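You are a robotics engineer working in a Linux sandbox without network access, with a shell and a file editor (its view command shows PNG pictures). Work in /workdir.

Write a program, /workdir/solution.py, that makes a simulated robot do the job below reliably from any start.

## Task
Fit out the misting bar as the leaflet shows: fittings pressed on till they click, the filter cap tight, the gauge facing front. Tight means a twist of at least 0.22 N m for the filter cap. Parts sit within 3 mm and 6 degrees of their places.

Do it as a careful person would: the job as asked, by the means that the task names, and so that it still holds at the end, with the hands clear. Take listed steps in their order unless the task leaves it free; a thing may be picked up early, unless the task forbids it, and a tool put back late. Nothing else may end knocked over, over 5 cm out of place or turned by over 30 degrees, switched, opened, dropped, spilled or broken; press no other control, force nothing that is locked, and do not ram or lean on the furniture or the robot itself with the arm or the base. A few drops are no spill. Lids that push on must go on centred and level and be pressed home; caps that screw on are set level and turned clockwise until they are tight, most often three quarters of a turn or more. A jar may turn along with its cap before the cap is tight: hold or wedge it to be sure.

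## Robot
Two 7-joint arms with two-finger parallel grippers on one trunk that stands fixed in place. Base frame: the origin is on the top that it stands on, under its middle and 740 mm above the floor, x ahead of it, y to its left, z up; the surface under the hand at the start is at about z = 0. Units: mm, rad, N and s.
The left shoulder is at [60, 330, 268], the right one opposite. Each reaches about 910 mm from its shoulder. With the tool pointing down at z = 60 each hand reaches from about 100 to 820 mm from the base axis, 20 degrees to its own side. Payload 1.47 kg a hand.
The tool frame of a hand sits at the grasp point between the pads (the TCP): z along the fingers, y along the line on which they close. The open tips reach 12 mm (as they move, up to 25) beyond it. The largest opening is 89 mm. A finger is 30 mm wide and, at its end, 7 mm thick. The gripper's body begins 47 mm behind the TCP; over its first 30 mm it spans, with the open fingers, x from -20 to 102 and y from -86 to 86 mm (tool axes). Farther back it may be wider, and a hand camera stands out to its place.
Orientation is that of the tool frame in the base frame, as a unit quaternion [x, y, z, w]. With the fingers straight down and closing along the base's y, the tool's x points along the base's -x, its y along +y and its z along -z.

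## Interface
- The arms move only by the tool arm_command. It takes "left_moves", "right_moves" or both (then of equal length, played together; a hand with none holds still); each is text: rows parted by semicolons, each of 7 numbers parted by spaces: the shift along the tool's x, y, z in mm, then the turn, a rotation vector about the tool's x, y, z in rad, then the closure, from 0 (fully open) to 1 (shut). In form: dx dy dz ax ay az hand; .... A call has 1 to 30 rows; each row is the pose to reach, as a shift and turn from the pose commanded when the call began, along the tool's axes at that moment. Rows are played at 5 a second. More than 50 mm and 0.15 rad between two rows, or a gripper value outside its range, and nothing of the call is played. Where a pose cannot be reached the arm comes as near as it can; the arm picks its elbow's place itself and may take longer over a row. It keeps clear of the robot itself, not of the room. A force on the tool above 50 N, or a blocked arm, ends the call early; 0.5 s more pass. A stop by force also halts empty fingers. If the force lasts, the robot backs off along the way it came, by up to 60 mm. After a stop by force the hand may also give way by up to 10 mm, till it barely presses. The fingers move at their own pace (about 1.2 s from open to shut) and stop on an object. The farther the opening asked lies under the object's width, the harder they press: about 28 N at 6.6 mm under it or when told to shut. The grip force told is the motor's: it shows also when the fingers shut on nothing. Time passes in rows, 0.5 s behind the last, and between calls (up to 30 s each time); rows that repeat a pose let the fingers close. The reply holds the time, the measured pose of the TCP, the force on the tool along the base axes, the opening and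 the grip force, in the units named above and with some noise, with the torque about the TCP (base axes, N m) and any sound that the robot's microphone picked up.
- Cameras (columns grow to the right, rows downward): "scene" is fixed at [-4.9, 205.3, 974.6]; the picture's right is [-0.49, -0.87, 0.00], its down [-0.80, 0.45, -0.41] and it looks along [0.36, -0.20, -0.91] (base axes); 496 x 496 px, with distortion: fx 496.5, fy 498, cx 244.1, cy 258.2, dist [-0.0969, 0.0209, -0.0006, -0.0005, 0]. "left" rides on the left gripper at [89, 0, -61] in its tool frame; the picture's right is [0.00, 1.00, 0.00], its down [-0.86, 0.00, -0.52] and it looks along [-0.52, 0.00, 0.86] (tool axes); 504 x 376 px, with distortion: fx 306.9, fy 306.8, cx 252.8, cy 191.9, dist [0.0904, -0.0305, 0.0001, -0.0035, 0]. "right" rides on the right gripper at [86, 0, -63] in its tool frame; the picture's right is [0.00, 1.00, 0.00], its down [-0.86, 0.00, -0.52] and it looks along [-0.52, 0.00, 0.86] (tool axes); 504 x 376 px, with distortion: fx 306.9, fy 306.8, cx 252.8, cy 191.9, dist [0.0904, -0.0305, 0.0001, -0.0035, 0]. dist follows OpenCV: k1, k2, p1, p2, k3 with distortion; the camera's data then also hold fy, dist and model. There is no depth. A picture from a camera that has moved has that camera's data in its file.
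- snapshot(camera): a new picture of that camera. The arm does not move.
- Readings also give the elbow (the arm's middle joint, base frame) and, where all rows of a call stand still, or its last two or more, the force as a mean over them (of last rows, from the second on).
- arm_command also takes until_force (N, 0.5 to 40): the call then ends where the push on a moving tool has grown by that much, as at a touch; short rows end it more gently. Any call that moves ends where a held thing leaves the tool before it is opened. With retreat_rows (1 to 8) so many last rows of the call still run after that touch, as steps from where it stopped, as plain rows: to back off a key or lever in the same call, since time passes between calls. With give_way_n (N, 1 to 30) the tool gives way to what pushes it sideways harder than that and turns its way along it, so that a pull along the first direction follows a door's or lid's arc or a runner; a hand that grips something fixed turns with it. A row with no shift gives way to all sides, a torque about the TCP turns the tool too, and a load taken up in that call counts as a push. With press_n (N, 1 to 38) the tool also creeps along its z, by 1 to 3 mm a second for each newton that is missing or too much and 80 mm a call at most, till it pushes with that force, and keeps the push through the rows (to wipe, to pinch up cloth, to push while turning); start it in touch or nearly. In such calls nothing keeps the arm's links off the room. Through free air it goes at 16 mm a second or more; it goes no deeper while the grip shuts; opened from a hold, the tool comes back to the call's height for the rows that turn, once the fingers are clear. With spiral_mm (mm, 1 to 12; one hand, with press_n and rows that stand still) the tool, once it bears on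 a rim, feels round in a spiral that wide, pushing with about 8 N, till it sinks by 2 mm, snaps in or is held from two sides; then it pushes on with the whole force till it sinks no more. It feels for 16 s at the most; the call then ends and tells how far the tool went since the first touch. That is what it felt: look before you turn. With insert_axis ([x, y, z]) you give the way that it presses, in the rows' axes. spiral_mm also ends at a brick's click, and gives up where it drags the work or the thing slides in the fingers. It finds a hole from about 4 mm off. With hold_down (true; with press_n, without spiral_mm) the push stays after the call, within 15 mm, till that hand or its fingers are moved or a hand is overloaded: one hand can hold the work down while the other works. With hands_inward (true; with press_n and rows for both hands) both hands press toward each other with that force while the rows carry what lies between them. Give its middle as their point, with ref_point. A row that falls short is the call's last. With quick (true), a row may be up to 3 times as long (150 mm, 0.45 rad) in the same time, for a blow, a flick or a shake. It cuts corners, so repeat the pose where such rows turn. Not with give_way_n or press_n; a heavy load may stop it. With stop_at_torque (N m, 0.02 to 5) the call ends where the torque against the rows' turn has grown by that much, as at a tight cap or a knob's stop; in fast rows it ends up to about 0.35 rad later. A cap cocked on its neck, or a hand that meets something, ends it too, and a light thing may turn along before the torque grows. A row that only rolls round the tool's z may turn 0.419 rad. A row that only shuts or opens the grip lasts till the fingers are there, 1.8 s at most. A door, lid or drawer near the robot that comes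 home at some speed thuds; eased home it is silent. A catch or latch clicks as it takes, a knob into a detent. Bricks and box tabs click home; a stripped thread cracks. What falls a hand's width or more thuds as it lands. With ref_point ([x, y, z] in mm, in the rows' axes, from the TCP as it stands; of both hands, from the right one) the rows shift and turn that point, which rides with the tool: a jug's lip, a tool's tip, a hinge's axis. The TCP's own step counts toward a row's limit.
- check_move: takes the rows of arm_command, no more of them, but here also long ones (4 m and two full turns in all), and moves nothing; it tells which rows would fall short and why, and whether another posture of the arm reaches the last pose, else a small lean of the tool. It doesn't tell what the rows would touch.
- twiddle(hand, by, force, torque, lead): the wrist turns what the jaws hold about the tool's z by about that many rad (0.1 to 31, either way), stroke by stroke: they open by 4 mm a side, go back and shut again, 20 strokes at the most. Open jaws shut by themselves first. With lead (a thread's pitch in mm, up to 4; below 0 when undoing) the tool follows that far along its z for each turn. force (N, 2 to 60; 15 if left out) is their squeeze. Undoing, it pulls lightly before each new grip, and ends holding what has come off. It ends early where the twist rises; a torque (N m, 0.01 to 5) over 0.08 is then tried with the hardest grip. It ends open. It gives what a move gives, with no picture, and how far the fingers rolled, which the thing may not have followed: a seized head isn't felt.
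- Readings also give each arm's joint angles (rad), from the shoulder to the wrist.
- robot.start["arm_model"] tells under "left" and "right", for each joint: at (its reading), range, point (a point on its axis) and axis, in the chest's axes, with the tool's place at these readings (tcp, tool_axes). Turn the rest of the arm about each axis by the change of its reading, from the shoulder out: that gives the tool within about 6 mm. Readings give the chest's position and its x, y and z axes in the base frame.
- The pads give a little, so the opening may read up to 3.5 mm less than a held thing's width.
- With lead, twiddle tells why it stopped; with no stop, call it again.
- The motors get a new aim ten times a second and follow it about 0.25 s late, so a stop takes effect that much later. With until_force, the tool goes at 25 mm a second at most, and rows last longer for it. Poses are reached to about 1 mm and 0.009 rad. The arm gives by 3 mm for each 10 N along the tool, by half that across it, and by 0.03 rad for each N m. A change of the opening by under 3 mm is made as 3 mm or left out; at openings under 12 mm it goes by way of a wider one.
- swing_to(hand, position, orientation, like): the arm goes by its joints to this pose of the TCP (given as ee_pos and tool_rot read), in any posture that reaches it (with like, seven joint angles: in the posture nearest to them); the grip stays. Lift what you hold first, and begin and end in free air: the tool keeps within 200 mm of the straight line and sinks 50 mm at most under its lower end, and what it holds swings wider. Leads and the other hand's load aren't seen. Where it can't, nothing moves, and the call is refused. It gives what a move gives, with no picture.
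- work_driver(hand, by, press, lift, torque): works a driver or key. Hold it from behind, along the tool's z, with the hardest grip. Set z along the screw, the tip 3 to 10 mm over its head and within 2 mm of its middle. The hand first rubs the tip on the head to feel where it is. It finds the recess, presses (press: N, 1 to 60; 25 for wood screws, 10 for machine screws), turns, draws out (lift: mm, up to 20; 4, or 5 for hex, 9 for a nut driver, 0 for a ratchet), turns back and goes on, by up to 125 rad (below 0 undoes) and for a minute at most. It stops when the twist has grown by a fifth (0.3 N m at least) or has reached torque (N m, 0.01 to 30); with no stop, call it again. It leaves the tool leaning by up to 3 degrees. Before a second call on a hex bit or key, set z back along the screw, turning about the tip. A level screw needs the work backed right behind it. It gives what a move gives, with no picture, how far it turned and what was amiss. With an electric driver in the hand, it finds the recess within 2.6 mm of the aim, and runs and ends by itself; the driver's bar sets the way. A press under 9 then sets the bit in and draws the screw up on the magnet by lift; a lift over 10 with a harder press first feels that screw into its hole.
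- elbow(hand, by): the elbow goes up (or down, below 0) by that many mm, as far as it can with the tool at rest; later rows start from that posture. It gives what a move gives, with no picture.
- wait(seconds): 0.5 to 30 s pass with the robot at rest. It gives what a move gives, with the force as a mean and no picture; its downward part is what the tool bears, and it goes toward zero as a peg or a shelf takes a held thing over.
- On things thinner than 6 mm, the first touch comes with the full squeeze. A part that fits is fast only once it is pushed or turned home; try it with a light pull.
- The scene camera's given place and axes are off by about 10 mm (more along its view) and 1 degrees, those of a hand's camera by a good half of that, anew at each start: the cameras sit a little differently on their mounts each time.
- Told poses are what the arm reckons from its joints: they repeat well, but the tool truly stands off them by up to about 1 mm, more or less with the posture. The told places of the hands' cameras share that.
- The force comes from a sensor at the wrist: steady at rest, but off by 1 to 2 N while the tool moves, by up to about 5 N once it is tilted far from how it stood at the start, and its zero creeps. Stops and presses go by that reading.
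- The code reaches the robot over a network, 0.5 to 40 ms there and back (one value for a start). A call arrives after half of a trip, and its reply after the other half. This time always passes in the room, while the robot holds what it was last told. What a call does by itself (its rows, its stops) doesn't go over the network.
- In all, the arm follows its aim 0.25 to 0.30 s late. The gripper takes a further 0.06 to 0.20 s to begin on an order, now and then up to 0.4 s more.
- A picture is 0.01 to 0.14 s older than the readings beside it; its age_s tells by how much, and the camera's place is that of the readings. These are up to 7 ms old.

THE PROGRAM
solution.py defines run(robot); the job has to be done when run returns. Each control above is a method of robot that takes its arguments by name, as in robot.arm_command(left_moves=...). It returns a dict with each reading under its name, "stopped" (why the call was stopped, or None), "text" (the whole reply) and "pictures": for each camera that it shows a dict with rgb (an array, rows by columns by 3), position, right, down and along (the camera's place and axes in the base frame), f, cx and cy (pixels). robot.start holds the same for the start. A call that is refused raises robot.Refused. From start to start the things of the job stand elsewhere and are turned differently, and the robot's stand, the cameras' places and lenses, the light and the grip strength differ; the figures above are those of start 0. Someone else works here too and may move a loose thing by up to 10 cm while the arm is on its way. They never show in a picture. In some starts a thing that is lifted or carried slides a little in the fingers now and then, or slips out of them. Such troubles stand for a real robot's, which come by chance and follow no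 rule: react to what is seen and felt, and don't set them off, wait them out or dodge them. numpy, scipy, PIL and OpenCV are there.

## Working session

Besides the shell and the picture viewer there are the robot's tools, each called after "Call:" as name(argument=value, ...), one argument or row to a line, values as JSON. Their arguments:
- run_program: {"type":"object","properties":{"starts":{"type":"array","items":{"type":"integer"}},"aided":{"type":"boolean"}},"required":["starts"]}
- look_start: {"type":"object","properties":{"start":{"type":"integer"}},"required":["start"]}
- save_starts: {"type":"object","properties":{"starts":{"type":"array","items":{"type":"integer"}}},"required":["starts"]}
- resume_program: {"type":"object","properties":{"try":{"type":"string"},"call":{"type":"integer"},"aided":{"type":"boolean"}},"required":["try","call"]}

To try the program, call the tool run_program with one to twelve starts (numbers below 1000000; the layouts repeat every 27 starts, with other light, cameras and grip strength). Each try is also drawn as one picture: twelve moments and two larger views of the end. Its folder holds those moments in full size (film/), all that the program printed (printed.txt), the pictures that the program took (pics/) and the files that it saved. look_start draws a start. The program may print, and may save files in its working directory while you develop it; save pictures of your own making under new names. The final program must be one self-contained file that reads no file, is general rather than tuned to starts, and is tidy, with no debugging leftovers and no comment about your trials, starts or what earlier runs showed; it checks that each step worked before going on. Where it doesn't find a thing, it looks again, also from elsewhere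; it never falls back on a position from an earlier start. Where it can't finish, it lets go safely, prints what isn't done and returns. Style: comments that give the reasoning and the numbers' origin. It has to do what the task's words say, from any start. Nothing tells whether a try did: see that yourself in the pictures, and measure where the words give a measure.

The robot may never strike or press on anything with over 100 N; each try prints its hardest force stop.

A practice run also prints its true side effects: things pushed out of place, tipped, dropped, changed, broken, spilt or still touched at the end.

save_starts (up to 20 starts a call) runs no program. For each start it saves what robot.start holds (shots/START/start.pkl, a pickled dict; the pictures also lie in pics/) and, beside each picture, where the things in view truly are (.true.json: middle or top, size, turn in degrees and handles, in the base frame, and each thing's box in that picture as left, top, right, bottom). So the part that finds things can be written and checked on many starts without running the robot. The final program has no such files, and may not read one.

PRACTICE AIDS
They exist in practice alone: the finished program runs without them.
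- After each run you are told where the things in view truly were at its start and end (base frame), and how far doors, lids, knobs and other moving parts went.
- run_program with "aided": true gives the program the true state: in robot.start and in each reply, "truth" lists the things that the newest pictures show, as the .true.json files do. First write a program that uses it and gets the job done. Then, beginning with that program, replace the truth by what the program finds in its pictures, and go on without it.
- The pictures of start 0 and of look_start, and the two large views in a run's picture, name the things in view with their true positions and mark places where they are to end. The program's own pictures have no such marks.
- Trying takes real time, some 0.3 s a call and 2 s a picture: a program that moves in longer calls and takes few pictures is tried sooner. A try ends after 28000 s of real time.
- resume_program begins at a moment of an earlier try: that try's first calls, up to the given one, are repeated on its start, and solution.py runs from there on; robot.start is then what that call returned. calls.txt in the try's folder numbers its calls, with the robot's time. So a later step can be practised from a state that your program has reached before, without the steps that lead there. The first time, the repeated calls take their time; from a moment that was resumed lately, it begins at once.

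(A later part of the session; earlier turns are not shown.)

```bash
cd /workdir; cat src/g_plan.py
```

```text
# --------------------------------------------------------------------------------------
# Planning holds. The hand always comes straight down and leaves straight up, but it may
# lean: a part that lies is taken by a corner of the pads with the hand leaning one way,
# and stands upright once the hand leans the other way.
# --------------------------------------------------------------------------------------

Hold = namedtuple("Hold", "tool width narrow wide cost")  # the tool's pose in the part's frame; three openings
Way = namedtuple("Way", "cost hand hold frame joints opening")  # a hold on a part that is in the pose `frame`
MARGIN = 1.0  # the least room that is planned for round the fingers


@in_batches
def pad_contact(shape, tips):
    """For fingertips in each pose: the width that the pads meet, its middle along the closing
    line, the whole part's half width about that, the size of the contact and its place."""
    points = carry(inverse(tips), shape.points)
    x, y, z = np.moveaxis(points, -1, 0)
    # The hand may be over 1 mm off: what could be met sets the width, what surely is sets the size.
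    between = (np.abs(x) < PAD_HALF + 1.5) & (z < 1.5)
    on_pad = (np.abs(x) < PAD_HALF - 1) & (z < -1) & (z > 1 - PAD_LENGTH)
    starts = np.flatnonzero(np.diff(shape.owner, prepend=-1))
    sides, sizes = [], []
    for out in (y, -y):
        sides.append(np.max(out, 1, where=between, initial=-99))
        crest = out > np.maximum.reduceat(out, starts, 1)[:, shape.owner] - 0.25
        touched = on_pad & crest & (out > sides[-1][:, None] - 0.7)  # the pads give by about that
        extent = [np.max(v, 1, where=touched, initial=-99) - np.min(v, 1, where=touched, initial=99) for v in (x, z)]
        sizes.append(np.hypot(*np.maximum(extent, 0)))
    middle = (sides[0] - sides[1]) / 2
    place = touched @ shape.points / np.maximum(touched.sum(1), 1)[:, None]
    return np.column_stack([sides[0] + sides[1], middle, np.abs(y - middle[:, None]).max(1), np.minimum(*sizes), place])


def sound_holds(part, tips, overlap, kinds):
    """Of fingertips in these poses on a part, the best sound hold of each kind, both ways round."""
    contact = pad_contact(part.shape, tips)
    (width, middle, half, size), place = contact[:, :4].T, contact[:, 4:]
    tools = tips @ pose(np.outer(middle, Y) - np.outer(tip_reach(width), UP))
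    narrow, wide = 2 * half + 6, np.minimum(2 * half + 13, WIDEST)
    # A long contact keeps the part from swivelling; a short lever keeps its foot on aim.
    cost = 10 / np.maximum(size, 1) + 4 / overlap + length(place - part.shape.middle) / 80 + place[:, 2] / 150
    alone = Space([], np.insert(part.shape.points[::5], 3, 0, axis=1), -np.inf)
    good = np.flatnonzero((size > 3.9) & (narrow < WIDEST))
    good = good[np.argsort(cost[good])]
    good = good[np.unique(np.column_stack([kinds, width.round()])[good], axis=0, return_index=True)[1]]
    good = good[alone.beside_hand(tools[good], narrow[good]) > 2.9]
    return [Hold(tools[k] @ turn(UP, flip), width[k], narrow[k], wide[k], cost[k]) for k in good for flip in (0, np.pi)]


def holds_on(part):
    """The usual holds on a part. The pads' leading corner reaches past its axis by some
    overlap at some station, or else the pads close on its two ends."""
    tall, overlaps = part.shape.corners[:, 2].max(), [4, 5.5, 7, 9, 11.5, 15]
    spacing = 1 + tall // 60
    roll, lean, overlap, station = grid(part.rolls, np.array([0, 15, 30, 37, 45, 60, 75, 90]) * DEG, overlaps, np.arange(3, tall + 25, spacing))
    corners = pose(np.outer(overlap, X) + np.outer(station, UP)) @ turn(Y, -lean)
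    tips = turn(UP, roll) @ corners @ pose(-PAD_HALF * X) @ FINGERS_DOWN
    kinds = np.column_stack([roll, lean, overlap, station // (5 * spacing)])
    # For getting a part out of a corner, the hand may also lean a little from the foot's side.
    turned_round = (lean > 50 * DEG) & (lean < 80 * DEG)
    tips = np.concatenate([tips, turn(UP, roll[turned_round]) @ pose(tall * UP) @ turn(X, np.pi) @ turn(UP, -roll[turned_round]) @ tips[turned_round]])
    kinds = np.vstack([kinds, kinds[turned_round] * [1, -1, 1, 1]])
    roll, overlap, aside = grid(part.rolls, overlaps, [0, -5, 5, -9, 9])
    tips = np.concatenate([tips, turn(UP, roll) @ pose(np.outer(overlap, X) + np.outer(aside, Y), np.column_stack([Y, UP, X]))])
    kinds = np.vstack([kinds, np.column_stack([roll, roll - 9, overlap, aside])])
    return sound_holds(part, tips, kinds[:, 2], kinds)


def pressing_holds(part):
    """Shut fingertips on a part's top: flat on it or, leaning, by the middle of an edge. Only
    their long edges span the screen's bore."""
    height, edges = part.shape.corners[:, 2].max(), [(X, 6.5 * Y)] + [(Y, -PAD_HALF * X)] * (part.name != "screen")
    tips = [pose()] + [turn(axis, side * lean * DEG) @ pose(side * edge) for lean in (10, 20, 30) for side in (1, -1) for axis, edge in edges]
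    return [Hold(pose(height * UP) @ tip @ FINGERS_DOWN @ pose(-tip_reach(0) * UP), 0, 0, 0, 4 * angle(tip[:3, 2], UP)) for tip in tips]


def lean_cost(tools):
    """A leaning hand is less exact, and sees little with its camera on the under side. One that
    lies nearly level sweeps low over the table and is a last resort."""
    lean = angle(tools[..., :3, 2], -UP)
    cost = 0.5 * (lean / (45 * DEG)) ** 2 + 0.3 * np.maximum(-tools[..., 2, 0], 0) + 4 * (lean > 62 * DEG)
    return np.where(lean < 95 * DEG, cost, np.inf)


def clear_ways(space, holds, frames, costs, margin=MARGIN):
    """Tries each hold on a part in each pose. Returns the pairs that leave room: their holds'
    and poses' numbers, the tool's poses, the openings to come with and the costs."""
    which, where = grid(range(len(holds)), range(len(frames)))
    tools, width, narrow, wide, _ = (np.array(column)[which] for column in zip(*holds))
    tools = frames[where] @ tools
    cost = np.broadcast_to(costs, len(frames))[where] + lean_cost(tools)
    live = np.flatnonzero(np.isfinite(cost))
    for gap in (width, narrow):
        live = live[space.under_hand(tools[live], gap[live]) > margin - 0.1]
    for gap, height in ((narrow, 0), (width, 0), (narrow, 10), (narrow, 30), (narrow, HOVER)):
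        room = space.beside_hand(backed(tools[live], height), gap[live], enough=10)
        cost[live] += 0.6 * (1 - room / 10) ** 2
        cost[live] += np.maximum(MARGIN - room, 0)
        live = live[room > margin]
    tools, narrow, wide = tools[live], narrow[live], wide[live]
    roomy = (space.under_hand(tools, wide) > 0.9) & (space.beside_hand(tools, wide, enough=10) > 3)
    return which[live], where[live], tools, np.where(roomy, wide, narrow), cost[live] + 0.3 * ~roomy


def best_ways(hand, space, holds, frames, costs=0.0, margin=MARGIN):
    """For each hold the best way to have it on a part in one of these poses, or None."""
    ways = [None] * len(holds)
    which, where, tools, opening, cost = clear_ways(space, holds, frames, costs, margin)
    joints, strain = hand.chain.postures(tools, space, HOVER)
    # A wrist near the other shoulder hems in the arm that is to look on.
    crowding = np.clip((280 - length(carry(tools, WRIST) - hand.chain.shoulder * [1, -1, 1])) / 80, 0, 2)
    cost = cost + 0.6 * strain + crowding + hand.distrust(tools)
    for k in np.argsort(-cost):
        if np.isfinite(cost[k]):
            ways[which[k]] = Way(cost[k], hand, holds[which[k]], frames[where[k]], joints[k], opening[k])
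    return ways


def cheapest(ways):
    return min(filter(None, ways), key=lambda way: way.cost, default=None)


def can_be_held(bench, part):
    """Whether any of a part's holds has room as it lies."""
    return any(any(best_ways(hand, bench.space(hand, part), part.holds[first:first + 32], part.pose @ part.twins))
               for first in range(0, len(part.holds), 32) for hand in bench.hands)


def best_move(bench, part, frame, goals, costs=0.0):
    """The best way to take a part that is in a pose, such that the same hold brings it to one
    of the goals."""
    starts = frame @ part.twins
    tools = np.array([hold.tool for hold in part.holds])
    spaces = {hand: bench.space(hand, part) for hand in bench.hands}
    # What a hold costs at the least lets the search stop early; fingertips under the table rule it out.
    placed = starts[:, None] @ tools
    tips = carry(placed, [(-PAD_HALF, 0, 25), (PAD_HALF, 0, 25)])
    least = np.where((tips[..., 2] - Space(bench.things()).ground(tips)).min(-1) > 0, lean_cost(placed), np.inf).min(0)
    least += [hold.cost for hold in part.holds] + lean_cost(goals[:, None] @ tools).min(0)
    order = [k for k in np.argsort(least) if np.isfinite(least[k])]
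    best = None
    for first in range(0, len(order), 16):
        if best and best.cost < least[order[first]] + 1:
            break
        for hand in bench.hands:
            takes = list(filter(None, best_ways(hand, spaces[hand], [part.holds[k] for k in order[first:first + 16]], starts)))
            puts = best_ways(hand, spaces[hand], [take.hold for take in takes], goals, costs) if takes else []
            extra = 0.15 * (hand is not bench.hand)  # changing hands takes time
            best = cheapest([best] + [take._replace(cost=take.cost + put.cost + take.hold.cost + extra) for take, put in zip(takes, puts) if put])
    return best


def chance_holds(bench, part):
    """More holds, drawn at random, for a part that lies where few of the usual ones have room."""
    count, space, half = 60000, Space(bench.things(part)), part.shape.middle[2]
    station, aside, overlap = RANDOM.uniform((-half, -PAD_HALF, 4), (half, PAD_HALF, 15), (count, 3)).T
    roll = RANDOM.choice(part.rolls, count) + RANDOM.choice(heading(part.twins[:, :3, 0]), count)
    across = RANDOM.random(count) < 0.6  # the others close on its two ends
    tips = pose(np.outer(half + station * across, UP)) @ turn(UP, roll) @ turn(X, 90 * DEG * ~across)
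    tips = tips @ turn(Y, RANDOM.uniform(-np.pi, np.pi, count)) @ pose(np.outer(aside, X) + np.outer(overlap, UP))
    # Most have no room even for shut fingers, which is quickly told.
    tools = part.pose @ tips @ pose(-tip_reach(0) * UP)
    likely = np.flatnonzero(lean_cost(tools) < 4)
    likely = likely[space.under_hand(tools[likely], 0) > MARGIN]
    likely = likely[space.beside_hand(tools[likely], 0, enough=2) > MARGIN][:3000]
    holds = sound_holds(part, tips[likely], np.minimum(overlap, PAD_HALF + 1 - np.abs(aside))[likely], likely)
    ways = [way for hand in bench.hands if holds for way in best_ways(hand, bench.space(hand, part), holds, part.pose[None]) if way]
    return [way.hold for way in sorted(ways, key=lambda way: way.cost + way.hold.cost)[:48]]


def nudge_gains(space, part, shifts):
    """What each shift (directions, steps) of a part gains in room round it and over it. None
    is to be had beyond a step that takes the part into something."""
    frames = pose(shifts.reshape(-1, 3)) @ part.pose
    beside = space.from_balls(moved_balls(frames, part.shape.balls)).reshape(shifts.shape[:2])
    over = space.round_points(carry(frames, part.shape.middle) + HOVER * UP).reshape(shifts.shape[:2])
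    worth = np.minimum(np.minimum(beside, over), 25) + 0.5 * over - 0.1 * length(shifts)
    return np.where(np.logical_and.accumulate(beside > min(beside[0, 0], 0) - 1.5, 1), worth - worth[0, 0], -np.inf)


def tips_behind(part, ahead):
    """For each direction, shut fingertips in a random pose that is 3 mm short of pushing a
    part that way, by its lower two thirds; and how far beside its middle they aim."""
    alone, heights = Space([part], NO_BALLS, -np.inf), carry(part.pose, part.shape.corners)[:, 2]
    aside, share, lean, bearing, roll = RANDOM.uniform((-10, 0.1, 0, 0, 0), (10, 0.65, 60 * DEG, 2 * np.pi, 2 * np.pi), (len(ahead), 5)).T
    tools = pose(part.middle - 120 * ahead + np.cross(UP, ahead) * aside[:, None]) @ turn(UP, bearing) @ turn(X, lean) @ turn(UP, roll)
    tools = tools @ FINGERS_DOWN @ pose(-tip_reach(0) * UP)
    tools = raised(tools, heights.min() + share * min(np.ptp(heights), 25) - Space([]).under_hand(tools, 0))
    for _ in range(5):  # an advance by less than the room left can't touch it
        tools = pose(ahead * (alone.beside_hand(tools, 0, enough=100) - 3)[:, None]) @ tools
    return tools, np.where(alone.beside_hand(pose(10 * ahead) @ tools, 0, enough=0) < -2, np.abs(aside), np.inf)


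def best_nudge(bench, part):
    """The best push with shut fingertips that takes a part out of a corner: the way to set
    them down behind it, and the shift. None if no push gains any room."""
    space, ahead = Space(bench.things(part)), turn(UP, circle(24))[:, :3, 0]
    shifts = ahead[:, None] * np.arange(0, 101, 10)[:, None]
    gains = nudge_gains(space, part, shifts)
    side = np.repeat(np.flatnonzero(gains.max(1) > 3), 2000)
    tools, aside = tips_behind(part, ahead[side])
    live, gain, shift = np.flatnonzero(np.isfinite(aside)), np.zeros(len(side)), np.zeros((len(side), 3))
    for height in (0, 10, 30, HOVER):
        live = live[Space(bench.things()).round_hand(backed(tools[live], height), 0) > MARGIN]
    for step in range(1, shifts.shape[1]):
        live = live[space.round_hand(pose(shifts[side[live], step]) @ tools[live], 0) > MARGIN]
        better = live[gains[side[live], step] > gain[live]]
        gain[better], shift[better] = gains[side[better], step], shifts[side[better], step]
    cost = np.where(gain > 3, lean_cost(tools) + aside / 8 - gain / 5, np.inf)
    best, plans = [k for k in np.argsort(cost)[:300] if np.isfinite(cost[k])], []
    for hand in bench.hands if best else ():
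        joints, strain = hand.chain.postures(tools[best], bench.space(hand), HOVER)
        ends, reached = hand.chain.solve(pose(shift[best]) @ tools[best], joints)
        reached &= hand.chain.room(ends, bench.space(hand)) > 3
        total = cost[best] + 0.6 * np.maximum(strain, hand.chain.strain(ends)) + hand.distrust(tools[best])
        plans += [(Way(total[n], hand, Hold(inverse(part.pose) @ tools[k], 0, 0, 0, 0), part.pose, joints[n], 0), shift[k])
                  for n, k in enumerate(best) if reached[n] and np.isfinite(total[n])]
    return min(plans, key=lambda plan: plan[0].cost, default=None)


def free_places(bench, part, near):
    """The three best level places for putting a part down: roomy, near a point and the stand,
    well away from the robot's columns, and not far out, where a part could roll off the table."""
    space = Space(bench.things(part))
    places = np.column_stack(grid(np.arange(200, 460, 15), np.arange(-500, 501, 15), [0.]))
    places[:, 2] = space.ground(places)
    room, elbow_room = space.from_balls(np.insert(places, 3, 0, axis=1)[:, None]), Space([], floor=-np.inf).round_points(places)
    rating = np.minimum(room, 80) + 0.4 * np.minimum(elbow_room, 210) - 0.04 * (length(places - near) + length(places - bench.stand.middle))
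    rating -= 0.15 * np.maximum(np.abs(places[:, 1]) - 300, 0)
    rating[room < part.shape.middle[2] + 20] = -np.inf
    for _ in range(3):
        if np.isfinite(rating.max()):
            place = places[rating.argmax()]
            rating[length(places - place) < 100] = -np.inf
            yield place


def put_at(place, part, frames):
    """A part's poses in these orientations, with its middle over a place and its lowest point on it."""
    lowest = carry(frames, part.shape.corners)[..., 2].min(-1)
    return pose(place - carry(frames, part.shape.middle) * [1, 1, 0] - np.multiply.outer(lowest, UP)) @ frames


def resting_poses(bench, part):
    """Poses in which a part may be laid out anew: upright, unless it is tall, or lying."""
    under = -Y if part.name == "gauge" and part.pose[2, 1] > 0 else Y  # a dial can't be turned over in one go
    lying = twist(np.r_[0, 0, 0, swivel(part.rests[(part.rests @ under).argmax()], -UP)])
    stances = [pose()[None]] * int(part.shape.middle[2] < 30) + [turn(UP, circle(8)[[0, 4, 7, 5, 6, 1, 3, 2]]) @ lying]
    return [frame for frames in stances for place in free_places(bench, part, part.middle) for frame in put_at(place, part, frames)]


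def free_turns(hand, space, tools, joints, gap, pivot, by):
    """For a hand in each pose and posture, how much of a turn about the vertical through a
    pivot its surroundings and its joints allow. Near the last joint's limit the robot would
    contort its elbow, so 0.35 rad are kept spare there."""
    free, live, joints = np.zeros(len(tools)), np.arange(len(tools)), joints.copy()
    for turned in np.linspace(0, by, 2 + int(abs(by) / (6 * DEG))):
        poses = about(pivot, np.r_[0, 0, 0, UP * turned]) @ tools[live]
        joints[live], good = hand.chain.solve(poses, joints[live])
        good &= np.isfinite(hand.chain.strain(joints[live])) & (np.abs(joints[live, 6]) < hand.chain.high[6] - 0.35)
        good &= (space.round_hand(poses, gap[live]) > 2) & (hand.chain.room(joints[live], space) > 3)
        live = live[good]
        free[live] = abs(turned)
        if not len(live):
            break
    return free
```

```bash
cd /workdir; cat exp/s1126.py; cat exp/flip4.py; cat tools/state.py; grep -n "COLUMNS" -A3 src/b_kit.py | head -40; ls data data/048 runs | head -80
```

```text
exec(open('/workdir/tools/last.py').read())
def test(R,name,ns,P,true=None,n=3):
    views=[R.view(k) for k in ns]; b=R.bench(R.snaps[max(ns)-1]+1); p=R.P[name]; others=b.things(p); out=[]
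    for k in range(n):
        f,s=search(views,p,others,None,P[:2]-200,P[:2]+200)
        out.append('none' if f is None else f'{carry(f,p.shape.middle).round()} z{f[2,2]:.2f} y{f[2,1]:.2f} {s:.2f}')
    print(name,ns,*out,sep=' | ')
    if true is not None:
        vs=[v.without(others,p) for v in views]; f,s=settle(vs,p,put_at(P*[1,1,0]+UP*Space(others).ground(P),p,true),others)
        print('   true',carry(f,p.shape.middle).round(),f[2,2].round(2),'merit',round(s,2),'agree',np.round(agreement(vs,p.shape,f,others),2),'colour',colour_score(vs,p,f).round(2),'patches',[patches(vs,m,P[:2]-200,P[:2]+200)[:5,:2].round().tolist() for m in p.marks])
if __name__=='__main__':
  R=Run('048_start1126'); P=np.array([205,327,19.])
  for ns in ((123,124,125),(149,150,151),(162,163,164),(126,127,128)): test(R,'stopper',ns,P,turn(X,np.pi))
  for ns in ((264,265,266),(267,268,269),(283,284,285)): test(R,'gauge',ns,np.array([135,378,19.]))
exec(open('/workdir/tools/last.py').read())
for run,name,ns in (('1120','tap',(435,436,437)),('1122','cap',(393,394,395))):
    R=Run('046_start'+run); views=[R.view(n) for n in ns]; b=R.bench(R.snaps[ns[-1]-1]+1); b.floor=0; p=R.P[name]
    t=[x for x in truth_track(R,name) if x[0]<=ns[-1]][-1]; g=p.pose
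    for guess in (g,g,None,None):
        p.pose=guess; print(name,b.spot(views,p,t[2],60),p.middle.round(1),p.pose[:3,2].round(2),t[2],merit(views,p,p.pose,b.things(p)).round(2))
# the survey of other runs
for d in sorted(glob.glob('/workdir/data/046/*')):
    R=Run(d); c=R.states['green riser']['call']; b=R.bench(part='green riser'); ns=[n for n,i in enumerate(R.snaps) if i<c][:24]
    views=[]
    for n in ns:
        side=R.log[R.snaps[n]][1]['camera']; h=b.hands[side=='right']; b.link.reply=R.reading(R.snaps[n]); views.append(View(with_rgb(R.log[R.snaps[n]][2])['pictures'][side],h,h))
    out=[]
    for name in HOLLOWS:
        p=R.P[name]; was=p.pose; p.pose=None; ok=b.spot(views,p); out.append(f'{name} {ok} up {p.pose[2,2]:.2f} was {was[2,2]:.2f} d {apart(p,p.pose,was):.1f}' if ok else name+' LOST')
    print(d[-4:],*out,flush=True)
"""exec this. R=Run(dir): R.bench(call) = Fitter in the state of the last snapshot at/before call; R.view(n) = snapshot number n."""
exec(open('/workdir/tools/replay.py').read())
class Run:
    def __init__(s,run):
        run=run if run.startswith('/') else max(glob.glob(f'/workdir/data/*/{run}')+glob.glob(f'/workdir/runs/{run}'),key=lambda d:len(glob.glob(d+'/pics/*')))
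        s.dir=run; s.start,s.log=pickle.load(open(run+'/log.pkl','rb')); s.states=pickle.load(open(run+'/states.pkl','rb')) if os.path.exists(run+'/states.pkl') else {}
        fs=sorted((f for f in glob.glob(run+'/pics/*.png') if not os.path.basename(f).startswith('000_')),key=lambda f:int(os.path.basename(f).split('_')[0]))
        s.snaps=[i for i,l in enumerate(s.log) if l[0]=='snapshot']
        for i,f in zip(s.snaps,fs): s.log[i][2]['file']=f
        class RB:
            class Refused(Exception): pass
            start=s.start
        s.b=Fitter(RB())
        s.base=s.b.stand.shape; s.allparts=list(s.b.parts)
    def reading(s,call):
        for name,k,r in s.log[:call][::-1]:
            if name not in('snapshot','check_move') and not isinstance(r,str): return r
        return s.start
    def bench(s,call=None,part=None,holds=False):
        b=s.b
        if part: st=s.states[part]; call=st['call']
        else: st=s.log[max(i for i in s.snaps if i<call)][2]['state']
        b.link.reply=s.reading(call); P={p.name:p for p in s.allparts}
        shape=s.base
        for n,m in st['done'].items(): shape=shape.joined(P[n].shape,m)
        b.stand.reshape(shape); b.parts=[p for p in s.allparts if p.name not in st['done']]
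        for t in (b.stand,b.leaflet,*b.parts): t.pose=st['poses'][t.name]
        for p in b.parts:
            p.mounted=st['mounted'][p.name]
            if holds and not p.holds: p.holds=holds_on(p)
        for t,(f,l) in zip(b.boards,st['boards']): t.shape,t.pose=board_shape(l),f
        if s.states:
            c=Thing("clutter", Shape([drum("none", -2, -1, 1)], next(iter(s.states.values()))['clutter']), []); c.pose=pose(); b.clutter=[c]
        b.floor=st['floor']
        for h in b.hands:
            h.correction=st['corr'][h.side]; h.calibrated=True; h.casts=[st['casts'][h.side]]*50 if st['casts'][h.side] is not None else []; h.opening=st['opening'][h.side]; h.part=None; h.commanded=h.pose
            if h.side==st['hand']:
                b.hand=h
                if st['held']: h.part,h.grasp,h.hold=P[st['held'][0]],st['held'][1],Hold(*st['held'][2])
        s.P=P
        return b
    def view(s,n):
        i=s.snaps[n-1]; b=s.bench(i+1); side=s.log[i][1]['camera']; h=b.hands[side=='right']
        v=View(with_rgb(s.log[i][2])['pictures'][side],h,b.hand); v.truth={t['name']:t for t in s.log[i][2].get('truth',[])}
        return v
212:COLUMNS = np.array([(60., 330, 0), (60, -330, 0)])  # under the robot's shoulders
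213-
214-
215-def columns_shape():
--
217:    return Shape([drum("none", *section, frame=pose(foot)) for foot in COLUMNS for section in ((0, 8, 64), (8, 200, 46))])
218-
219-
220-class Thing:
data:
032
033
034
040
042
043
044
045
046
047
048
clutter_032_start1.pkl
clutter_032_start16.pkl
clutter_032_start19.pkl
clutter_032_start2.pkl
clutter_032_start20.pkl
clutter_032_start22.pkl
clutter_032_start24.pkl
clutter_032_start26.pkl
clutter_032_start4.pkl
clutter_032_start5.pkl
clutter_032_start6.pkl
clutter_032_start7.pkl
clutter_033_start10.pkl
clutter_033_start11.pkl
clutter_033_start14.pkl
clutter_033_start15.pkl
clutter_033_start17.pkl
clutter_033_start18.pkl
clutter_033_start19.pkl
clutter_033_start21.pkl
clutter_033_start22.pkl
clutter_033_start26.pkl
clutter_033_start8.pkl
clutter_033_start9.pkl
column.pkl
probe.pkl
states

data/048:
048_start1125
048_start1126
048_start1127
048_start1128
048_start1129
048_start1130
048_start1131
048_start1132
048_start1133
048_start1134
048_start1135
048_start1136

runs:
002_start1
004_start0
005_start0
006_start0
007_start0
008_start0
009_start0
010_start0
011_start0
012_start0
013_start0
014_start1
014_start19
015_start1
015_start19
016_start10
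016_start12
016_start13
016_start16
016_start20
016_start22
016_start24
016_start3
016_start6
016_start7
```

```bash
cd /workdir; sed -n 1,400p src/c_vision.py
```

```text
# --------------------------------------------------------------------------------------
# Seeing. Pictures become maps of how well each pixel fits each colour of the kit; a thing
# is located by laying its outline on the edges of these maps in several pictures at once.
# --------------------------------------------------------------------------------------


def ramp(value, zero, one):
    return np.clip((value - zero) / (one - zero), 0, 1)


TABLE_TINT = np.array([-0.18, 0.16])  # the table's log ratios of red and blue to green, in white light


def colour_maps(rgb, casts):
    """Membership from 0 to 1 in each colour. Log ratios to green don't change with shade;
    the ramps lie in the gaps between the materials' measured ratios. `casts` gathers the
    camera's colour cast from its first pictures, which look down on the table from high up."""
    level = np.log(cv2.GaussianBlur(rgb.astype(np.float32), (0, 0), 0.6) + 8)
    u, v = level[..., 0] - level[..., 1], level[..., 2] - level[..., 1]
    if len(casts) < 9:  # whatever the cast, the table is the bluest wide area in them
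        table = np.abs(v - u + 0.03 - np.percentile(v - u, 85)) < 0.12
        casts.append([np.median(u[table]), np.median(v[table])] - TABLE_TINT)
    cast = np.float32(np.median(casts, 0))
    u, v, light = u - cast[0], v - cast[1], level.max(-1)
    light = light - np.median(light)
    gold, redness, blueness = -u - v, u + 0.5 * v, v + 0.4 * u
    grey = ramp(np.hypot(u - 0.035, v + 0.055), 0.19, 0.12)  # warmed by light from the boards
    warm = ramp(u, -0.15, 0) * ramp(redness, 0.35, 0.2)
    maps = {
        "red": ramp(redness, 0.22, 0.42),
        "yellow": warm * ramp(gold, 0.35, 0.7),
        "brass": warm * ramp(gold, 0.17, 0.29) * ramp(gold, 1.0, 0.7),
        "green": ramp(gold, 0.25, 0.55) * ramp(u, 0, -0.2),
        "blue": ramp(blueness, 0.15, 0.27) * ramp(u, 0.2, 0.05),
        "white": grey * ramp(light, -0.3, 0.1),
        "metal": grey,
        "steel": grey,
        "black": ramp(light, -0.45, -0.85) * ramp(np.hypot(u, v), 0.45, 0.25),
        "wood": warm * ramp(v, -0.1, -0.18) * ramp(gold, 0.35, 0.22) * ramp(u - 0.2 * light, 0.3, 0.2),
        "rack": warm * ramp(u - 0.2 * light, 0.17, 0.27) * ramp(gold, 0.28, 0.18),
        "table": ramp(v - u, 0.08, 0.2) * ramp(blueness, 0.27, 0.15),
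        "none": np.zeros_like(u),
    }
    return np.uint8(np.stack([maps[c] for c in COLOURS]) * 255)


def sample(image, pixels):
    """Bilinear look-up at pixels (rows, columns, 2); zero outside the picture."""
    return cv2.remap(image, pixels.astype(np.float32), None, cv2.INTER_LINEAR).astype(np.float32)


class View:
    """A picture of a hand's camera, taken while that hand or the other one is the `worker`.
    `open` marks the pixels that no hand or load hides, `past_fingers` those that may show the load."""

    def __init__(self, picture, hand, worker):
        self.hand, self.tool, self.told = hand, worker.pose, told_camera(picture)
        self.rgb = np.ascontiguousarray(picture["rgb"])
        self.maps = colour_maps(self.rgb, hand.casts)
        self.focal = np.array([picture["f"], picture.get("fy", picture["f"])])
        self.centre = np.array([picture["cx"], picture["cy"]])
        self.lens = np.asarray(picture.get("dist", np.zeros(5)), float)
        self.open = np.zeros(self.rgb.shape[:2], np.uint8)
        self.open[2:-2, 2:-2] = 255
        # More is left out round the fingers while the camera's place on the hand is still uncertain.
        for corners in finger_corners(hand.gap)[[0, 1, 2, 4, 5, 6]]:
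            self.cover(self.open, carry(hand.pose, swollen(corners, 0 if hand.calibrated else 9)))
        self.past_fingers = self.open.copy()
        near_side = np.sign(carry(inverse(self.tool), self.eye)[1])
        for corners in hand_corners(worker.gap) if worker is not hand else ():
            for image in [self.open] + [self.past_fingers] * int(near_side * corners[:, 1].mean() > -1):
                self.cover(image, carry(self.tool, swollen(corners, 1)))
        for piece in worker.part.shape.pieces if worker.part else ():
            self.cover(self.open, carry(self.tool @ worker.grasp, swollen(piece.corners, 2)))

    @property
    def camera(self):
        return self.told @ self.hand.correction

    @property
    def eye(self):
        return self.camera[:3, 3]

    def project(self, points):
        local = carry(inverse(self.camera), points)
        # Points far outside the field of view are held at its rim, where the lens model still holds.
        flat = np.clip(local[..., :2] / np.maximum(local[..., 2:], 1e-3), -1.3, 1.3)
        x, y = flat[..., 0], flat[..., 1]
        k1, k2, p1, p2, k3 = self.lens
        square = x * x + y * y
        radial = 1 + square * (k1 + square * (k2 + square * k3))
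        bent = np.stack([x * radial + 2 * p1 * x * y + p2 * (square + 2 * x * x),
                         y * radial + 2 * p2 * x * y + p1 * (square + 2 * y * y)], -1)
        return bent * self.focal + self.centre

    def cover(self, image, corners):
        """Blanks the outline of a convex solid."""
        if carry(inverse(self.camera), corners)[:, 2].min() > 5:
            cv2.fillConvexPoly(image, cv2.convexHull(np.int32(np.round(self.project(corners)))), 0)

    def without(self, others, thing):
        """This view, less the pixels that other things account for. Those that a part may lie
        on are kept, but a white one can't be told from the pale plate and flanges."""
        view = copy.copy(self)
        view.open = self.open.copy()
        for other in others:
            for piece in other.shape.pieces:
                low = other.flat and piece.corners[:, 2].max() <= RACK_TOP
                if not low or (piece.colour == "none" and "white" in thing.shape.colours):
                    self.cover(view.open, carry(other.pose, piece.corners))
        return view

    def of_load(self, part, stand, others):
        """This view in the worker's tool frame, for the part that it holds; None if the stand
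        doesn't show. The camera is put where the stand in this very picture says it is, which
        takes out the errors of both arms. Whatever else has the part's colour is left out."""
        seen = fit([self], stand.shape, stand.pose, SIGHTED, others)
        if agreement([self], stand.shape, seen, others)[0] < MATCHED:
            return None
        view, alike = copy.copy(self), set(part.shape.colours) - {"black", "none"}
        view.open, view.told = self.past_fingers.copy(), stand.pose @ inverse(seen) @ self.told
        for other in (stand, *others):
            for piece in (piece for piece in other.shape.pieces if piece.colour in alike):
                view.cover(view.open, carry(other.pose, swollen(piece.corners, 1.5)))
        view.told = inverse(self.tool) @ view.told
        return view

    def colour_at(self, colours, pixels):
        """Membership of each pixel (nearest look-up) in its colour, and whether it is in view."""
        rows, columns = self.open.shape
        u = np.clip(pixels[..., 0] + 0.5, 0, columns - 1).astype(int)
        v = np.clip(pixels[..., 1] + 0.5, 0, rows - 1).astype(int)
        return self.maps[colours, v, u] / 255, self.open[v, u] > 0


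def struck(shape, eye, points, reach, colours=None):
    """Whether the line from the eye through each point, `reach` times as long, meets a piece
    (of the point's colour, if colours are given). All in the shape's frame."""
    rays = (points - eye) * reach
    towards = shape.middles - eye
    along = np.clip(rays @ towards.T / dot(rays, rays)[:, None], 0, 1)
    near = dot(towards, towards) - 2 * along * (rays @ towards.T) + along ** 2 * dot(rays, rays)[:, None] < shape.radii ** 2
    ray, piece = np.nonzero(near if colours is None else near & (colours[:, None] == shape.colours))
    height = (shape.planes[..., :3] @ eye + shape.planes[..., 3])[piece]
    rate = (shape.planes[piece, :, :3] @ rays[ray, :, None])[..., 0]
    share = -height / np.where(np.abs(rate) < 1e-9, 1e-9, rate)
    enter = np.where(rate < -1e-9, share, 0).max(1, initial=0)
    leave = np.where(rate >= -1e-9, share, 1).min(1, initial=1)
    result = np.zeros(len(points), bool)
    result[ray[enter < leave]] = True
    return result


class Outline:
    """The points of a shape's outline that a view shows, with the way out of it at each."""

    def __init__(self, view, shape, frame, others=()):
        self.view = view
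        eye = carry(inverse(frame), view.eye)
        sight = shape.points - eye
        facing = dot(shape.normals, sight[:, None])
        colours = shape.colours[shape.owner]
        rim = np.flatnonzero((facing[:, 0] * facing[:, 1] < 0) & (colours != "none"))
        points, colours = shape.points[rim], colours[rim]
        out = unit(np.cross(shape.tangents[rim], sight[rim]))
        out *= np.sign(dot(out, shape.normals[rim].sum(1)))[:, None]
        # A point counts if nothing hides it, and if no piece of its own colour lies beside it.
        lifted = points + 0.1 * out - 0.4 * unit(sight[rim])
        beside = points + out * length(sight[rim])[:, None] * 1.5 / view.focal[0]
        shown = ~struck(shape, eye, lifted, 1) & ~struck(shape, eye, beside, 2, colours)
        self.whole = shown.sum()
        for other in others:
            into = inverse(other.pose)
            shown &= ~struck(other.shape, carry(into, view.eye), carry(into @ frame, lifted), 0.99)
        shown &= view.colour_at(0, view.project(carry(frame, points)))[1]
        self.points, self.out = points[shown], out[shown]
        self.colours = np.array([COLOURS.index(c) for c in colours[shown]], int)
        self.pieces = shape.owner[rim][shown]

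    def match(self, frame, reach):
        """Searches `reach` pixels in and out for the edge at which each point's colour ends.
        Returns the points, their pixels per mm of motion, the edges' offsets and their clarity."""
        view = self.view
        points, out = carry(frame, self.points), self.out @ frame[:3, :3].T
        pixels = view.project(points)
        way = view.project(points + 0.1 * out) - pixels
        offsets = np.arange(-reach - 2, reach + 2.1, 0.5)
        line = pixels[:, None] + unit(way)[:, None] * offsets[:, None]
        member = np.zeros(line.shape[:2], np.float32)
        for colour in np.unique(self.colours):
            member[self.colours == colour] = sample(view.maps[colour], line[self.colours == colour]) / 255
        rgb, in_view = sample(view.rgb, line), sample(view.open, line) > 250
        # The colour must end within 2 px of the edge; the picture's own slope then places it finely.
        ending = np.maximum(member[:, :-8] - member[:, 8:], 0) * (in_view[:, :-8] & in_view[:, 8:])
        slope = length(rgb[:, 6:-2] - rgb[:, 2:-6])
        offsets = offsets[4:-4]
        rating = ending * np.sqrt(slope) * np.exp(-0.5 * (offsets / reach) ** 2)
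        best, row = rating.argmax(1), np.arange(len(points))
        near = np.abs(offsets - offsets[best, None]) <= 1.5
        peak = np.maximum(slope - 0.7 * (slope * near).max(1, keepdims=True), 0) * near + 1e-6 * near
        clarity = ending[row, best] * ramp(slope[row, best], 4, 14)
        return points, out * 10 * length(way)[:, None], peak @ offsets / peak.sum(1), clarity


FREE = np.array([8, 8, 8, 0.4, 0.4, 0.4])  # how far a first guess may be off: mm and rad, along the base axes
RESTING = np.array([8, 8, 0.2, 1e-3, 1e-3, 0.4])  # the same for a part that rests on a level surface
FLAT = np.array([15, 15, 1e-3, 1e-6, 1e-6, 0.1])  # and for a large thing that stands flat on the table
SIGHTED = np.array([2, 2, 1, 0.003, 0.003, 0.006])  # how far a known thing may seem off through an arm's own errors
IN_HAND = np.array([3, 1.2, 3, 0.04, 0.1, 0.04])  # a part between the pads, along the tool's axes
MATCHED = 0.24  # the least agreement of a thing that is there; an empty place matches about 0.1 by chance


def outlines(views, shape, frame, others=()):
    found = [Outline(view, shape, frame, others) for view in views]
    return [o for o in found if len(o.points) >= 6]


def edge_equations(outline, frame, reach, pivot):
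    """The weighted rows that tie a small motion about the pivot to the edges found."""
    points, rate, offset, clarity = outline.match(frame, reach)
    weight = np.sqrt(clarity / (1 + (offset / (0.35 * reach)) ** 2))
    # The errors of one picture go together, so its points count as 30 at the most.
    weight *= np.sqrt(min(1, 30 / len(points))) / 0.4
    return np.hstack([rate, np.cross(points - pivot, rate)]) * weight[:, None], offset * weight


def fit(views, shape, frame, spread=FREE, others=(), reaches=(6, 4, 3, 2)):
    """Moves a shape till its outline lies on the edges (Gauss-Newton). `spread` tells how
    far it is likely to be from the pose given."""
    moved = np.zeros(6)
    for reach in reaches:
        seen = outlines(views, shape, frame, others)
        for _ in range(2 if seen else 0):
            pivot = carry(frame, shape.middle)
            rows, offsets = (np.concatenate(part) for part in zip(*(edge_equations(o, frame, reach, pivot) for o in seen)))
            rows = rows * spread
            step = np.linalg.solve(rows.T @ rows + np.eye(6), rows.T @ offsets - moved)
            moved += step
            frame = about(pivot, spread * step) @ frame
    return frame


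def agreement(views, shape, frame, others=()):
    """The share of a shape's visible outline that lies on an edge of the right colour, and
    how many whole outlines the pictures show between them."""
    shares, weights = [], []
    for outline in outlines(views, shape, frame, others):
        _, _, offset, clarity = outline.match(frame, 3)
        # Bare steel often mirrors what lies beside it, so a missing edge there says little.
        trust = np.where(outline.colours == COLOURS.index("steel"), 0.3, 1)
        shares.append(np.average(np.sqrt(clarity) * np.exp(-0.5 * (offset / 1.2) ** 2), weights=trust))
        weights.append(len(offset) / outline.whole)
    # A quarter of a picture of no agreement is counted in, so that a glimpse proves little.
    return np.dot(shares, weights) / (sum(weights) + 0.25), sum(weights)


TABLE = (80, -650), (640, 780)  # the corners of the area in which the job's things are laid out
REAR_EDGE = -100.0  # a part that falls may roll on past the robot's columns, as far as the table goes
MOUNT = np.array([8, 8, 8, 0.012, 0.012, 0.012])  # how far a camera may sit off its told place, by the task's figures


def reconcile(hand, sightings, thing):
    """A first guess at a camera's true place, from the poses that single pictures give a thing."""
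    first = levelled(sightings[0][1])
    pixels = np.array([view.project(carry(frame, thing.shape.middles)) for view, frame in sightings])

    def misfit(moved):
        hand.correction, thing.pose = twist(moved[:6] * MOUNT), first @ twist(moved[6:] * FLAT)
        seen = np.array([view.project(carry(thing.pose, thing.shape.middles)) for view, _ in sightings])
        return np.r_[(seen - pixels).ravel() / 5, moved]

    misfit(least_squares(misfit, np.zeros(12), loss="soft_l1").x)


def calibrate(hand, views, things, reaches=(8, 5, 3, 2, 2)):
    """Finds the camera's true place on its hand together with the poses of flat-standing
    things: only the right place makes pictures from different sides agree."""
    size = 6 * len(things)
    spread = np.r_[np.tile(FLAT, len(things)), MOUNT]
    moved = np.r_[np.zeros(size), step_of(hand.correction)] / spread
    for reach in reaches:
        seen = [(k, o) for k, t in enumerate(things) for o in outlines(views, t.shape, t.pose)]
        for _ in range(3):
            normal, right = np.eye(size + 6), -moved
            for k, outline in seen:
                thing, view = things[k], outline.view
                rows, offsets = edge_equations(outline, thing.pose, reach, thing.middle)
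                full = np.zeros((len(rows), size + 6))
                full[:, 6 * k:6 * k + 6] = rows
                if view.hand is hand:
                    about_eye = np.hstack([rows[:, :3], rows[:, 3:] + np.cross(thing.middle - view.eye, rows[:, :3])])
                    full[:, size:] = -about_eye @ np.kron(np.eye(2), view.camera[:3, :3])
                full *= spread
                normal, right = normal + full.T @ full, right + full.T @ offsets
            step = np.linalg.solve(normal, right)
            moved, step = moved + step, (step * spread).reshape(-1, 6)
            for thing, own in zip(things, step):
                thing.pose = about(thing.middle, own) @ thing.pose
            hand.correction = hand.correction @ twist(step[-1])


def patches(views, mark, low, high):
    """The places where the pictures agree on a patch of colour, the most telling first."""
    colour, width, height = mark
    xs, ys = (np.arange(low[k], high[k], width / 5) for k in (0, 1))
    points = np.stack(np.meshgrid(xs, ys, [height], indexing="ij"), -1)[:, :, 0]
    total, seen = 0, 0.5
    for view in views:
        member, shown = view.colour_at(COLOURS.index(colour), view.project(points))
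        total, seen = total + member * shown, seen + shown
    share = total / seen
    # A patch of the right width stands out from its surroundings; a wide area does not.
    rating = cv2.GaussianBlur(share, (0, 0), 1.5) - 0.8 * cv2.GaussianBlur(share, (0, 0), 6)
    peaks = (rating == cv2.dilate(rating, np.ones((9, 9)))) & (rating > 0.07) & (seen > 1)
    return points[peaks][np.argsort(-rating[peaks])]


def sight_stand(view, stand):
    """The stand's pose by one picture of a camera that is not yet calibrated, and its agreement.
    The three coloured rings stand evenly in a row; the fit may also move it up, down and askew."""
    found = [patches([view], (colour, 22, 50), *TABLE)[:8] for colour in RISERS]
    green, yellow, red = (places[k] for places, k in zip(found, grid(*[np.arange(len(places)) for places in found])))
    misfit = length(green + red - 2 * yellow) + 0.5 * np.abs(length(red - green) - RINGS["red"] + RINGS["green"])
    frames = [pose(yellow[k] * [1, 1, 0]) @ turn(UP, heading(red[k] - green[k])) @ pose((-RINGS["yellow"], -ROW, 0))
              for k in np.argsort(misfit)[:3] if misfit[k] < 25]
    frames = [fit([view], stand.shape, frame, FLAT + [0, 0, 10, 0.012, 0.012, 0], (), (12, 8, 5, 3, 2)) for frame in frames]
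    return max(((frame, agreement([view], stand.shape, frame)[0]) for frame in frames), key=lambda f: f[1], default=(None, 0))


def colour_score(views, thing, frames):
    """How well each pose puts the thing's inside on its colours and its shell off them."""
    means = []
    for spots in (thing.inside, thing.shell):
        # Much of a large thing is out of view; were that counted against it, it would be drawn into view.
        points, total, seen = carry(frames, spots[:, :3]), 0.22 * thing.flat, 0.3
        for view in views:
            member, shown = view.colour_at(spots[:, 3].astype(int), view.project(points))
            total, seen = total + member * shown, seen + shown
        counted = (frames[..., 2:3, 2] < 0.96) | (spots[:, 2] > thing.spigot - 1)  # an upright spigot is hidden
        means.append(dot(total / seen, counted) / counted.sum(-1))
    return means[0] - 0.5 * means[1]


def hovering(part, frames, space):
    """How far each pose floats over what lies under it. Upright on a rack, a spigot may be in a hole."""
    points = carry(frames, part.shape.corners[::2])
    height = (points[..., 2] - space.ground(points)).min(-1)
    racked = (frames[..., 2, 2] > 0.96) & (space.ground(frames[..., :3, 3]) == RACK_TOP)
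    return height + part.spigot * (racked & (height < -part.spigot / 2))


def buried(thing, frame, others):
    """Whether a thing in this pose would reach well into another, as the leaflet's drawings would."""
    points = carry(frame, thing.shape.corners[::3] * 0.8 + thing.shape.middle * 0.2)
    return any(np.mean(o.shape.depth(carry(inverse(o.pose), points)).max(1) > 0.5) > 0.15
               for o in others if thing.flat or o.name != "board")


def apart(thing, frame, other):
    """How far the ends of a thing's axis (of a flat thing: its corners) lie apart in two poses,
    or else the rim of a dial, which is the same after half a turn."""
    marks = thing.shape.corners if thing.flat else thing.shape.middle * [[0], [2]]
    rim = 21 * length(np.cross(frame[:3, 1], other[:3, 1])) * (thing.name == "gauge")
    return max(length(carry(frame, marks) - carry(other, marks)).max(), rim)


def rough_poses(views, thing, mark, place, space):
    """Climbs toward the best colour score from many orientations at a patch, each by 30
    random steps at a time. Returns every climber's score and pose."""
    frames = turn(UP, thing.yaws)
    if not thing.flat:
        lying = [frames @ turn(X, 90 * DEG) @ turn(UP, roll) for roll in thing.rolls[:2]]
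        frames = np.concatenate([*lying, turn(UP, np.arange(7) * np.pi / 7), frames[:1] @ turn(Y, np.pi)])
    spots = thing.inside[thing.inside[:, 3] == COLOURS.index(mark[0]), :3]
    frames = pose((place - carry(frames, RANDOM.choice(spots, 30))) * [1, 1, 0], frames[:, None, :3, :3])
    size = length(thing.shape.corners - thing.shape.middle).max()
    stir = max(mark[1], 18) * np.r_[0.15, 0.15, 0, np.array([not thing.flat, not thing.flat, 1]) * 0.15 / size]
    for scale in (1, 1, 0.7, 0.5, 0.3, 0):
        frames = frames.reshape(-1, 4, 4)
        if not thing.flat:
            frames = raised(frames, -hovering(thing, frames, space))
        scores = colour_score(views, thing, frames).reshape(-1, 30)
        best = frames[30 * np.arange(len(scores)) + scores.argmax(1)]
        steps = RANDOM.normal(size=(len(best), 30, 6)) * stir * scale * (np.arange(30) > 0)[:, None]
        frames = about(carry(best, thing.shape.middle)[:, None], steps) @ best[:, None]
    return list(zip(scores.max(1), best))


def facing_views(views, place, count):
    """The pictures that show a place largest."""
    showing = [v for v in views if v.colour_at(0, v.project(place[None]))[1][0]]
    return sorted(showing, key=lambda v: length(v.eye - place))[:count]


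def end_for_end(part, frame):
    return frame @ about(part.shape.middle, np.r_[0, 0, 0, np.pi * X])
```

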